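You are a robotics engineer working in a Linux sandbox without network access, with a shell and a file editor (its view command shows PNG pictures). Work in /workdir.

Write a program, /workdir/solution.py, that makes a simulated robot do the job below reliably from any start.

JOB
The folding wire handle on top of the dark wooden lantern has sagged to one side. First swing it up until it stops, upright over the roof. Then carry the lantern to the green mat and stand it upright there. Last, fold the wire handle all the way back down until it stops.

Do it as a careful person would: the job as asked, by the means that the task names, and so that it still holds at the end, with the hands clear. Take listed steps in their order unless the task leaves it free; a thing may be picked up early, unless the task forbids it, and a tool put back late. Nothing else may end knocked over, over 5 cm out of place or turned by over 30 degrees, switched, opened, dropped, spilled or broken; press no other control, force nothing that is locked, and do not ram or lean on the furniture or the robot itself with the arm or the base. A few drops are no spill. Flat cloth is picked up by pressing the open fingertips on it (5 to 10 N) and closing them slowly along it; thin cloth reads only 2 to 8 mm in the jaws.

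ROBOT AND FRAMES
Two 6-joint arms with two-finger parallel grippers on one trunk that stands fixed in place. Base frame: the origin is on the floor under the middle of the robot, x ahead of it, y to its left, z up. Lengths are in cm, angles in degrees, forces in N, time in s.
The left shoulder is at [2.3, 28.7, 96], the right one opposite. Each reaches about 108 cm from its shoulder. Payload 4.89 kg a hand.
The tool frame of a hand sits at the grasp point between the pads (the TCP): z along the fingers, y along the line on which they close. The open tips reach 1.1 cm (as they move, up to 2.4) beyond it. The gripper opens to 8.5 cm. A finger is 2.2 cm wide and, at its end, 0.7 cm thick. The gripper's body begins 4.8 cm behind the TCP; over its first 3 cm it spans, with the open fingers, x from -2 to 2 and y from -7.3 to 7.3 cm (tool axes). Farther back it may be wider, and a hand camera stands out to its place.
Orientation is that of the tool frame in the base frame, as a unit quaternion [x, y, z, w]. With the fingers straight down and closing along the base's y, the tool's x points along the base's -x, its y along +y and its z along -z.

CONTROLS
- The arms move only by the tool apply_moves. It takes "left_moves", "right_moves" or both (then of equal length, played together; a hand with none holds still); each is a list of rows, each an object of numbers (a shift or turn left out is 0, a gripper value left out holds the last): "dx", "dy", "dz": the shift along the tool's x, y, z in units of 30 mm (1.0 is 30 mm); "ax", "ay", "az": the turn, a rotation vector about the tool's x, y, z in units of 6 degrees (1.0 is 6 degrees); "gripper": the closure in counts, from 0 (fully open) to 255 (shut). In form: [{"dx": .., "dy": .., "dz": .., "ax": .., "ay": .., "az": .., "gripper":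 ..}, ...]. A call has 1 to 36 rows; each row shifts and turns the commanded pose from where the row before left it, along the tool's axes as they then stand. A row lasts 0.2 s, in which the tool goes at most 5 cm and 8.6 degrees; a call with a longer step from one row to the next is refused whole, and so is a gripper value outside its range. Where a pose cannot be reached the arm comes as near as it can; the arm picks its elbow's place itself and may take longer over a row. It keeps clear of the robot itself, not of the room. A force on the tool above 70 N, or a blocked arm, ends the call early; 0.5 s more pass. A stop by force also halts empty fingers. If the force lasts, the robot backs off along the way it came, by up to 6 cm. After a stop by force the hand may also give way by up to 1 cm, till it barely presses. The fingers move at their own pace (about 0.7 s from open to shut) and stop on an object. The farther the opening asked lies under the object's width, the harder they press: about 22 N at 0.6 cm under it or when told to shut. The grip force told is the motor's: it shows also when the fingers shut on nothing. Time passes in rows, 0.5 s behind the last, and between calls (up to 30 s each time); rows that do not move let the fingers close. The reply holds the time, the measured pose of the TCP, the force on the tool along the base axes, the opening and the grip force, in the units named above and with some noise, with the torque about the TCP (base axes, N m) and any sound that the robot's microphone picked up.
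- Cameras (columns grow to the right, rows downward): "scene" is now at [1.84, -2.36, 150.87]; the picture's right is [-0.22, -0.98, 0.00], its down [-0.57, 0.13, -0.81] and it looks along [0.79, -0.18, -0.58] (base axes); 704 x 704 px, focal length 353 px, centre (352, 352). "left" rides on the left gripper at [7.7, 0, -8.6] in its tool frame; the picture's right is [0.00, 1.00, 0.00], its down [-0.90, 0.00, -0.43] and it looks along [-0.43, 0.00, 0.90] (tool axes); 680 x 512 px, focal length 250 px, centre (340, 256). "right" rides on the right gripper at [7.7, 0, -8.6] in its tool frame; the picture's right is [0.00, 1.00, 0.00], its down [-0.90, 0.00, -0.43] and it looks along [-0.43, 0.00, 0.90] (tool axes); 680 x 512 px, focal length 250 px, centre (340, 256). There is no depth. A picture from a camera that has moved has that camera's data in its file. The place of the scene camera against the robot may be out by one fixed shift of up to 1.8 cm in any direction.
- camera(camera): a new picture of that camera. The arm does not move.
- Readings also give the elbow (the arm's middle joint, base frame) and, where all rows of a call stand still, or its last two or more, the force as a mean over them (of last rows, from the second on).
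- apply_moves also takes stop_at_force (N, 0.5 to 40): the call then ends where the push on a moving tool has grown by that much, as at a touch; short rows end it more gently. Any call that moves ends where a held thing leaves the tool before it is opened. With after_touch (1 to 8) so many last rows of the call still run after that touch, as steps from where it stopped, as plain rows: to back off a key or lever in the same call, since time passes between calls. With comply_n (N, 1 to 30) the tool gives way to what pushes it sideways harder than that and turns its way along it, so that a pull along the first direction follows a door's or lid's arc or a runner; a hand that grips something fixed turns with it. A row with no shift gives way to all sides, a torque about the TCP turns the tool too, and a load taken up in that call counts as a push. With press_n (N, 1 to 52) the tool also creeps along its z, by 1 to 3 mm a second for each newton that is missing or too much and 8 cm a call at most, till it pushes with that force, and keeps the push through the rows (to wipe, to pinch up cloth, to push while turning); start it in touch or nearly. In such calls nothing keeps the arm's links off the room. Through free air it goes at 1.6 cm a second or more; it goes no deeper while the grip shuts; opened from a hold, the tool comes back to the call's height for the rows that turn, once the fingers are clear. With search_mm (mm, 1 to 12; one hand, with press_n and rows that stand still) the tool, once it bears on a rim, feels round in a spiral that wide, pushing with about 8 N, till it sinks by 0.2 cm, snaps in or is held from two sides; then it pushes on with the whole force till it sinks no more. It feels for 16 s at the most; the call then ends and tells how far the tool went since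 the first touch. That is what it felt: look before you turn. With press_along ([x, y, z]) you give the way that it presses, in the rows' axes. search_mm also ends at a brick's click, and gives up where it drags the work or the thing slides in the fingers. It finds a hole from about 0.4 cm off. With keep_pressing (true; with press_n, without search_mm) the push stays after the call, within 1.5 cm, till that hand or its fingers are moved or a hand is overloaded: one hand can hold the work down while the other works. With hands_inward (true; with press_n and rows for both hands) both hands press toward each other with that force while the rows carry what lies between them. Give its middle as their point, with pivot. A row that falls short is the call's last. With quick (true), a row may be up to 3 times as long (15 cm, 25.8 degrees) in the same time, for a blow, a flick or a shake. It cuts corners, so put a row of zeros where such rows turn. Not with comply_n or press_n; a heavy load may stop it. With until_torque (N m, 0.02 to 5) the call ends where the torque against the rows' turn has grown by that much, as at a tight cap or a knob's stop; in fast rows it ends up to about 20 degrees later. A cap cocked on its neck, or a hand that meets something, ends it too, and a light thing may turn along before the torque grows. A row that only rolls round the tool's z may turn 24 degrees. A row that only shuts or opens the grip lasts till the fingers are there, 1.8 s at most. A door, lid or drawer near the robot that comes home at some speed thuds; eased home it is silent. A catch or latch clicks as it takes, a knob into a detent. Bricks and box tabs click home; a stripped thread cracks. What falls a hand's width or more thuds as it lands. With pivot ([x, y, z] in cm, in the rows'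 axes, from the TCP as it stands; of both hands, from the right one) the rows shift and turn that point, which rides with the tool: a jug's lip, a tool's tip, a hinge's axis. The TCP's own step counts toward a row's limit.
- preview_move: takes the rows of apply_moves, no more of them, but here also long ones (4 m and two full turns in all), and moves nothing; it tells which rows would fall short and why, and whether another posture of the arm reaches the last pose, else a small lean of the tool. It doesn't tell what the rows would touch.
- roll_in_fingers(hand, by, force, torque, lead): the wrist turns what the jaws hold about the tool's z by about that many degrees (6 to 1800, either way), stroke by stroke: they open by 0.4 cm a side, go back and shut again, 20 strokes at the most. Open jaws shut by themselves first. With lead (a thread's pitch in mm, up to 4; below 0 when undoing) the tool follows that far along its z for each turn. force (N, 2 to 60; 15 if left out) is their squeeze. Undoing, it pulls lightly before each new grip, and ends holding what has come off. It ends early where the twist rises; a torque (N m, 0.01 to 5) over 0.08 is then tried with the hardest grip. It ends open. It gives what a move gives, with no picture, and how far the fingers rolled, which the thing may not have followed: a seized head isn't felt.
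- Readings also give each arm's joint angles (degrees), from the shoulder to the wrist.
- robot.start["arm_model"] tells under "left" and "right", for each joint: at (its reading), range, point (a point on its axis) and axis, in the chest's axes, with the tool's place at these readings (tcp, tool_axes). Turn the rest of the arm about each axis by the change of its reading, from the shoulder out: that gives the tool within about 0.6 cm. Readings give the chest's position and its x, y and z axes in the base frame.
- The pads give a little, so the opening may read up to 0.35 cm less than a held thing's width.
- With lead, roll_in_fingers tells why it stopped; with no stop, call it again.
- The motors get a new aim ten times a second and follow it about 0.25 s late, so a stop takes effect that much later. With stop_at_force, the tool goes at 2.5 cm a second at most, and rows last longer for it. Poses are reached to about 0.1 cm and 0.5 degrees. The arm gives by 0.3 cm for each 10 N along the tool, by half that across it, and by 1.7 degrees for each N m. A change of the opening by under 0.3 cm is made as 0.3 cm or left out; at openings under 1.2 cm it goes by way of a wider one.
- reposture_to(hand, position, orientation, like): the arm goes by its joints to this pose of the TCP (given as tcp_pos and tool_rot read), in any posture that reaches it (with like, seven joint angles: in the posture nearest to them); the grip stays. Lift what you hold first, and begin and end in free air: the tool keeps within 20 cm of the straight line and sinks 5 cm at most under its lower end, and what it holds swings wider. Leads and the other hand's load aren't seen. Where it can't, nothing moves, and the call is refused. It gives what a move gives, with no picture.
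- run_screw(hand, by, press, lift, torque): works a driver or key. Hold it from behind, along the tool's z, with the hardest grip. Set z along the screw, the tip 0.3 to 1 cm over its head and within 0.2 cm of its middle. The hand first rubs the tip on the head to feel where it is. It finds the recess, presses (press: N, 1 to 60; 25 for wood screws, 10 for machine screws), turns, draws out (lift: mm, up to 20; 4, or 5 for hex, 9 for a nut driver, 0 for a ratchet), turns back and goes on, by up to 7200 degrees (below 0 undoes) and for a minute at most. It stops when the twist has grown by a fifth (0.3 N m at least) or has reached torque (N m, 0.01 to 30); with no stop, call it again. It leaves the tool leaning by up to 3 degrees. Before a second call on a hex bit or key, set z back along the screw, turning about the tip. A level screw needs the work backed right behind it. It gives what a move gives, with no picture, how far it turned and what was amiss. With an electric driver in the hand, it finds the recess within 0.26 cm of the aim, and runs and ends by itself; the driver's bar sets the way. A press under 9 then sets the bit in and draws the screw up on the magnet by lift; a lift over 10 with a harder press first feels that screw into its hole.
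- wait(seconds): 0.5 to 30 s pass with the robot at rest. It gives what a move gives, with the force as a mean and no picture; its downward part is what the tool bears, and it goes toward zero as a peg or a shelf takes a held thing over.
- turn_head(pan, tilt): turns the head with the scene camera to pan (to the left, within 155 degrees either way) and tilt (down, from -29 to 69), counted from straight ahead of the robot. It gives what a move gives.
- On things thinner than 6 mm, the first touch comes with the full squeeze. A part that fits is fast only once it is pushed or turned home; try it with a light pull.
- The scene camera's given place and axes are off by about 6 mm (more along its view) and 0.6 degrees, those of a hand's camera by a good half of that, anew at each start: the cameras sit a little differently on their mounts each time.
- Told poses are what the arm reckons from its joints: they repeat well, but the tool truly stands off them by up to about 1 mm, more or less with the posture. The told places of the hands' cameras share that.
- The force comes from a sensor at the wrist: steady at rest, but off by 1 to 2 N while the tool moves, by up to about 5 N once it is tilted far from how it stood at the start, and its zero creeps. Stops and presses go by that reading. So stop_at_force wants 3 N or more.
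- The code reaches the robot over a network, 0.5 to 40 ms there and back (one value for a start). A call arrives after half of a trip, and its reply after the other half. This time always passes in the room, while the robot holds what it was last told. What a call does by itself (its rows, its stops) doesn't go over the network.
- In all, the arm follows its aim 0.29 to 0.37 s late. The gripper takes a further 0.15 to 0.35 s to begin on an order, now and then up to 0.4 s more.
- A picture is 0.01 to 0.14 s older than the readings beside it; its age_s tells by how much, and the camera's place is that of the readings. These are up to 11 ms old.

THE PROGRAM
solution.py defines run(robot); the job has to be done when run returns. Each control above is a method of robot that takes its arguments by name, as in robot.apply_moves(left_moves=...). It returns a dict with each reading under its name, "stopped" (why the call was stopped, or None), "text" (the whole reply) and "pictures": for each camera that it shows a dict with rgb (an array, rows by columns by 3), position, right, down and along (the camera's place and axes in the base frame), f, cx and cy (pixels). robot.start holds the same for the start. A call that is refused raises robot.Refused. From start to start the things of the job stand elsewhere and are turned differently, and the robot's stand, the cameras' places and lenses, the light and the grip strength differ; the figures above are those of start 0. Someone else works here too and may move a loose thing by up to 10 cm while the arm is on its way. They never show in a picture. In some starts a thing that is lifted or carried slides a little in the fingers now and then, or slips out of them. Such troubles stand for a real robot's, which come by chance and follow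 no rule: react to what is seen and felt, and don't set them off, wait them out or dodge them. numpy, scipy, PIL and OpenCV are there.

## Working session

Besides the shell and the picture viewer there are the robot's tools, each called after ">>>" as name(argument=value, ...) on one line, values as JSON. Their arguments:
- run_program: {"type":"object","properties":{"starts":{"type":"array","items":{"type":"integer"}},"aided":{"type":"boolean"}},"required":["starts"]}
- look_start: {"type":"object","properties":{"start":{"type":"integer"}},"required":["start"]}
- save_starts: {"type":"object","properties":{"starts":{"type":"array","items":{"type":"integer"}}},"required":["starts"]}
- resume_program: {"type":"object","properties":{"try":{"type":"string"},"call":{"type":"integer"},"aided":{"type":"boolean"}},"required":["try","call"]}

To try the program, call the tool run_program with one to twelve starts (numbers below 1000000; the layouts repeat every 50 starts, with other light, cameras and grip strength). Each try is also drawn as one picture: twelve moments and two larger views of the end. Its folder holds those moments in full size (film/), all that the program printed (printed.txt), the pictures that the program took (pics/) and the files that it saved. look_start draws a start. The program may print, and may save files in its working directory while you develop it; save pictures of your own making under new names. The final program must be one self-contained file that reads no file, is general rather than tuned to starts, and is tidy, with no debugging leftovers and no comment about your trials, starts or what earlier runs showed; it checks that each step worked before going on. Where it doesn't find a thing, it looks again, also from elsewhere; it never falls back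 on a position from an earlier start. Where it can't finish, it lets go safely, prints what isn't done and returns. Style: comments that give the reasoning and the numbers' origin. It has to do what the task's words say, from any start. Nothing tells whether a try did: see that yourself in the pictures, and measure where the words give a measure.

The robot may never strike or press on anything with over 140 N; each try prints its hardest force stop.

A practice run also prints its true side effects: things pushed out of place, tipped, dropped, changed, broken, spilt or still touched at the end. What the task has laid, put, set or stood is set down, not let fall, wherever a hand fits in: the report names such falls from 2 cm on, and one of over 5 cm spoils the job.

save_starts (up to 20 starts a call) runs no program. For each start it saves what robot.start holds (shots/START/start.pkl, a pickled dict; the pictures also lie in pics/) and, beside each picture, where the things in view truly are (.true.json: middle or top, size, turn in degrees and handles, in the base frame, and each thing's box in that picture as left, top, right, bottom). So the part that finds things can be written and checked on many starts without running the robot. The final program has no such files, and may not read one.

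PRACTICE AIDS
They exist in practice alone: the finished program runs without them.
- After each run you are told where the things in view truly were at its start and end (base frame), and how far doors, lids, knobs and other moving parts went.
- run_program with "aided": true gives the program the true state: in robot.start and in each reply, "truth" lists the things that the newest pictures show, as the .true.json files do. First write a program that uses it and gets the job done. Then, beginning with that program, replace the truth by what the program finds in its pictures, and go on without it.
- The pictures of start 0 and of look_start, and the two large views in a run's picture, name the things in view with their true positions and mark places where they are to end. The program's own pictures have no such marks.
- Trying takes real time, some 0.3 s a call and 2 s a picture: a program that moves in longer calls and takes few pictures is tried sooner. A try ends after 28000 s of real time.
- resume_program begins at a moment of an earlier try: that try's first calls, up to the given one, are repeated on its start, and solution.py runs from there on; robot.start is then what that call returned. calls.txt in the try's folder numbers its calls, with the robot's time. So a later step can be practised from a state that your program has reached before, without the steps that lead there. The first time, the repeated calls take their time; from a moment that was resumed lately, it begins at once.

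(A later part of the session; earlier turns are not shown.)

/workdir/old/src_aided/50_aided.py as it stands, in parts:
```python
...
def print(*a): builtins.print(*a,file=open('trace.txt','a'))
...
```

>>> run_program(starts=[41], aided=true)

```text
start 41: the program ran to its end; ended at 250 s after 129 calls; force stops 0; side effects: none; picture: runs/025_start41/film.png
truly, at the start (base frame, cm): lantern handle middle [78.6, 9.1, 93.4], turned to 88.0 degrees (shut 0.0, open 88.0); wooden lantern middle [81.9, 15.3, 85.6], turned -126.0 degrees; table mat top [83.0, -20.0, 75.6], turned -90.0 degrees
truly, at the end (base frame, cm): lantern handle middle [80.3, -26.8, 94.0], turned to 88.0 degrees (shut 0.0, open 88.0); wooden lantern middle [83.7, -20.7, 86.2], turned -127.0 degrees; table mat top [83.0, -20.0, 75.6], turned -90.0 degrees
truly, parts that move: lantern handle turns from 0 (shut) to 88 (open) degrees: 88 at the start, -3.6 to 88 on the way, 88 at the end; lantern door turns from 0 (shut) to 120 (open) degrees: 19 at the start, 19 to 20.6 on the way, 20.5 at the end; mousse jar lid turns from 0 (shut) to 215 (open) degrees: 196.1 at the start, 196.1 to 196.1 on the way, 196.1 at the end; lantern hook turns from 0 (shut) to 175 (open) degrees: 160 at the start, 160 to 160.1 on the way, 160.1 at the end; left table drawer slides from 0 (shut) to 320 (open) mm: 0 at the start, 0 to 0 on the way, 0 at the end; lighter trigger slides from 0 (shut) to 9 (open) mm: -0 at the start, -0 to -0 on the way, -0 at the end; right table drawer slides from 0 (shut) to 320 (open) mm: 0 at the start, 0 to 0 on the way, 0 at the end
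```

```bash
cd /workdir && cp old/final_v2.py solution.py && md5sum solution.py runs/020_start49/solution.py runs/019_start41/solution.py && cut -c1-210 runs/025_start41/trace.txt | sed -n '/^10[5-9] /,/^18[0-9] /p'; export OMP_NUM_THREADS=1; python3 - <<'E'
import cv2,numpy as np
ims=[cv2.imread('/workdir/runs/019_start41/film/'+n) for n in ('06_123s.png','07_154s.png','08_186s.png')]
print(ims[0].shape)
h=ims[0].shape[0]
cv2.imwrite('/workdir/pics/s41.png',np.hstack([cv2.resize((255*(i[int(.25*h):int(.62*h),int(.45*h):int(.72*h)]/255.)**.7).astype(np.uint8),None,fx=2.2,fy=2.2,interpolation=cv2.INTER_CUBIC) for i in ims]))
E
```

```text
7fb6e8a70f2d097c2a3ef6e978aa8f26  solution.py
7fb6e8a70f2d097c2a3ef6e978aa8f26  runs/020_start49/solution.py
7fb6e8a70f2d097c2a3ef6e978aa8f26  runs/019_start41/solution.py
109 let_go  | [81.5, 9.2, 93.1] yaw -114 a -3.5 tilt 0 mat [83.0, -20.0, 75.6] candle 0
119 fit_lantern ('[81.52  9.23 93.1 ] yaw -114.0 a -3.0', array([0.69, 0.58, 0.68], dtype=float32)) | [81.5, 9.2, 93.1] yaw -114 a -3.5 tilt 0 mat [83.0, -20.0, 75.6] candle 0
119 fit_mat ('[ 83.  -20.   75.6] yaw 90.0 a 0.0', 1.0) | [81.5, 9.2, 93.1] yaw -114 a -3.5 tilt 0 mat [83.0, -20.0, 75.6] candle 0
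119 plan_carry ('right', 25.0, 10.0, 180.0, 0.4307980861612727, array([ 83. , -20. ,  95.6])) | [81.5, 9.2, 93.1] yaw -114 a -3.5 tilt 0 mat [83.0, -20.0, 75.6] candle 0
136 track_lantern ('[81.22  9.43 93.9 ] yaw -114.0 a -3.0', 0.7, True) | [81.5, 9.2, 93.1] yaw -114 a -3.5 tilt 0 mat [83.0, -20.0, 75.6] candle 0
141 feel (array([-0.18,  0.44, -0.06]), 3.04) | [81.5, 9.2, 93.1] yaw -114 a -3.5 tilt 0 mat [83.0, -20.0, 75.3] candle 0
144 take_handle (True, 0.44) | [81.5, 9.2, 93.1] yaw -114 a -2.9 tilt 0 mat [83.0, -20.0, 75.3] candle 0
144 track_lantern ('[81.17  9.48 93.8 ] yaw -114.0 a -3.0', 0.73, True) | [81.5, 9.2, 93.1] yaw -114 a -2.9 tilt 0 mat [83.0, -20.0, 75.3] candle 0
146 track_lantern ('[82.28 10.88 95.43] yaw -114.3 a 0.0', 0.68, True) | [82.6, 10.7, 94.9] yaw -114 a 7.0 tilt 2 mat [83.0, -20.0, 75.3] candle 0
149 track_lantern ('[81.69  5.64 95.5 ] yaw -114.3 a 0.0', 0.67, True) | [82.0, 5.4, 95.0] yaw -114 a 6.9 tilt 1 mat [83.0, -20.0, 75.3] candle 0
152 track_lantern ('[81.92  1.88 95.62] yaw -114.3 a 0.0', 0.74, True) | [82.2, 1.7, 95.1] yaw -114 a 6.7 tilt 1 mat [83.0, -20.0, 75.3] candle 0
155 track_lantern ('[82.   -1.73 95.74] yaw -114.0 a 0.0', 0.79, True) | [82.3, -2.0, 95.1] yaw -114 a 6.7 tilt 1 mat [83.0, -20.0, 75.3] candle 0
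158 track_lantern ('[82.25 -5.37 95.69] yaw -114.0 a 0.0', 0.79, True) | [82.6, -5.6, 95.1] yaw -114 a 6.7 tilt 1 mat [83.0, -20.0, 75.3] candle 0
160 track_lantern ('[82.46 -9.04 95.52] yaw -114.3 a 0.0', 0.79, True) | [82.8, -9.3, 95.0] yaw -114 a 6.5 tilt 1 mat [83.0, -20.0, 75.3] candle 0
163 track_lantern ('[ 82.65 -12.72  95.69] yaw -113.7 a 0.0', 0.78, True) | [83.0, -12.9, 95.1] yaw -114 a 6.5 tilt 1 mat [83.0, -20.0, 75.3] candle 0
166 track_lantern ('[ 82.8  -16.38  95.52] yaw -114.3 a 0.0', 0.74, True) | [83.2, -16.6, 95.0] yaw -114 a 6.5 tilt 1 mat [83.0, -20.0, 75.3] candle 0
169 track_lantern ('[ 83.01 -19.92  95.63] yaw -114.0 a 0.0', 0.73, True) | [83.4, -20.1, 95.0] yaw -114 a 6.5 tilt 1 mat [83.0, -20.0, 75.3] candle 0
169 bear (True, 0.4) | [83.4, -20.1, 95.0] yaw -114 a 6.5 tilt 1 mat [83.0, -20.0, 75.3] candle 0
169 fit_mat ('[ 82.86 -19.92  75.6 ] yaw 90.0 a 0.0', 0.73) | [83.4, -20.1, 95.0] yaw -114 a 6.5 tilt 1 mat [83.0, -20.0, 75.3] candle 1
171 feel (array([-0.18,  0.47, -6.38]), 0.4) | [83.4, -20.1, 95.0] yaw -114 a 6.5 tilt 1 mat [83.0, -20.0, 75.3] candle 1
   STOP stopped in row 9 (right hand): the force on the tool changed by as much as was asked; the commanded  | [83.3, -20.5, 93.8] yaw -114 a 3.3 tilt 0 mat [83.0, -20.0, 75.3] candle 0
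175 feel (array([ 0.04,  0.03, -5.53]), 0.4) | [83.3, -20.5, 93.8] yaw -114 a 3.5 tilt 0 mat [83.0, -20.0, 75.3] candle 0
177 feel (array([-0.55,  0.15, -1.77]), 0.4) | [83.2, -20.5, 93.8] yaw -114 a 3.4 tilt 0 mat [83.0, -20.0, 75.3] candle 0
183 let_go  | [83.2, -20.5, 93.7] yaw -114 a 3.3 tilt 0 mat [83.0, -20.0, 75.3] candle 0
(400, 640, 3)
```

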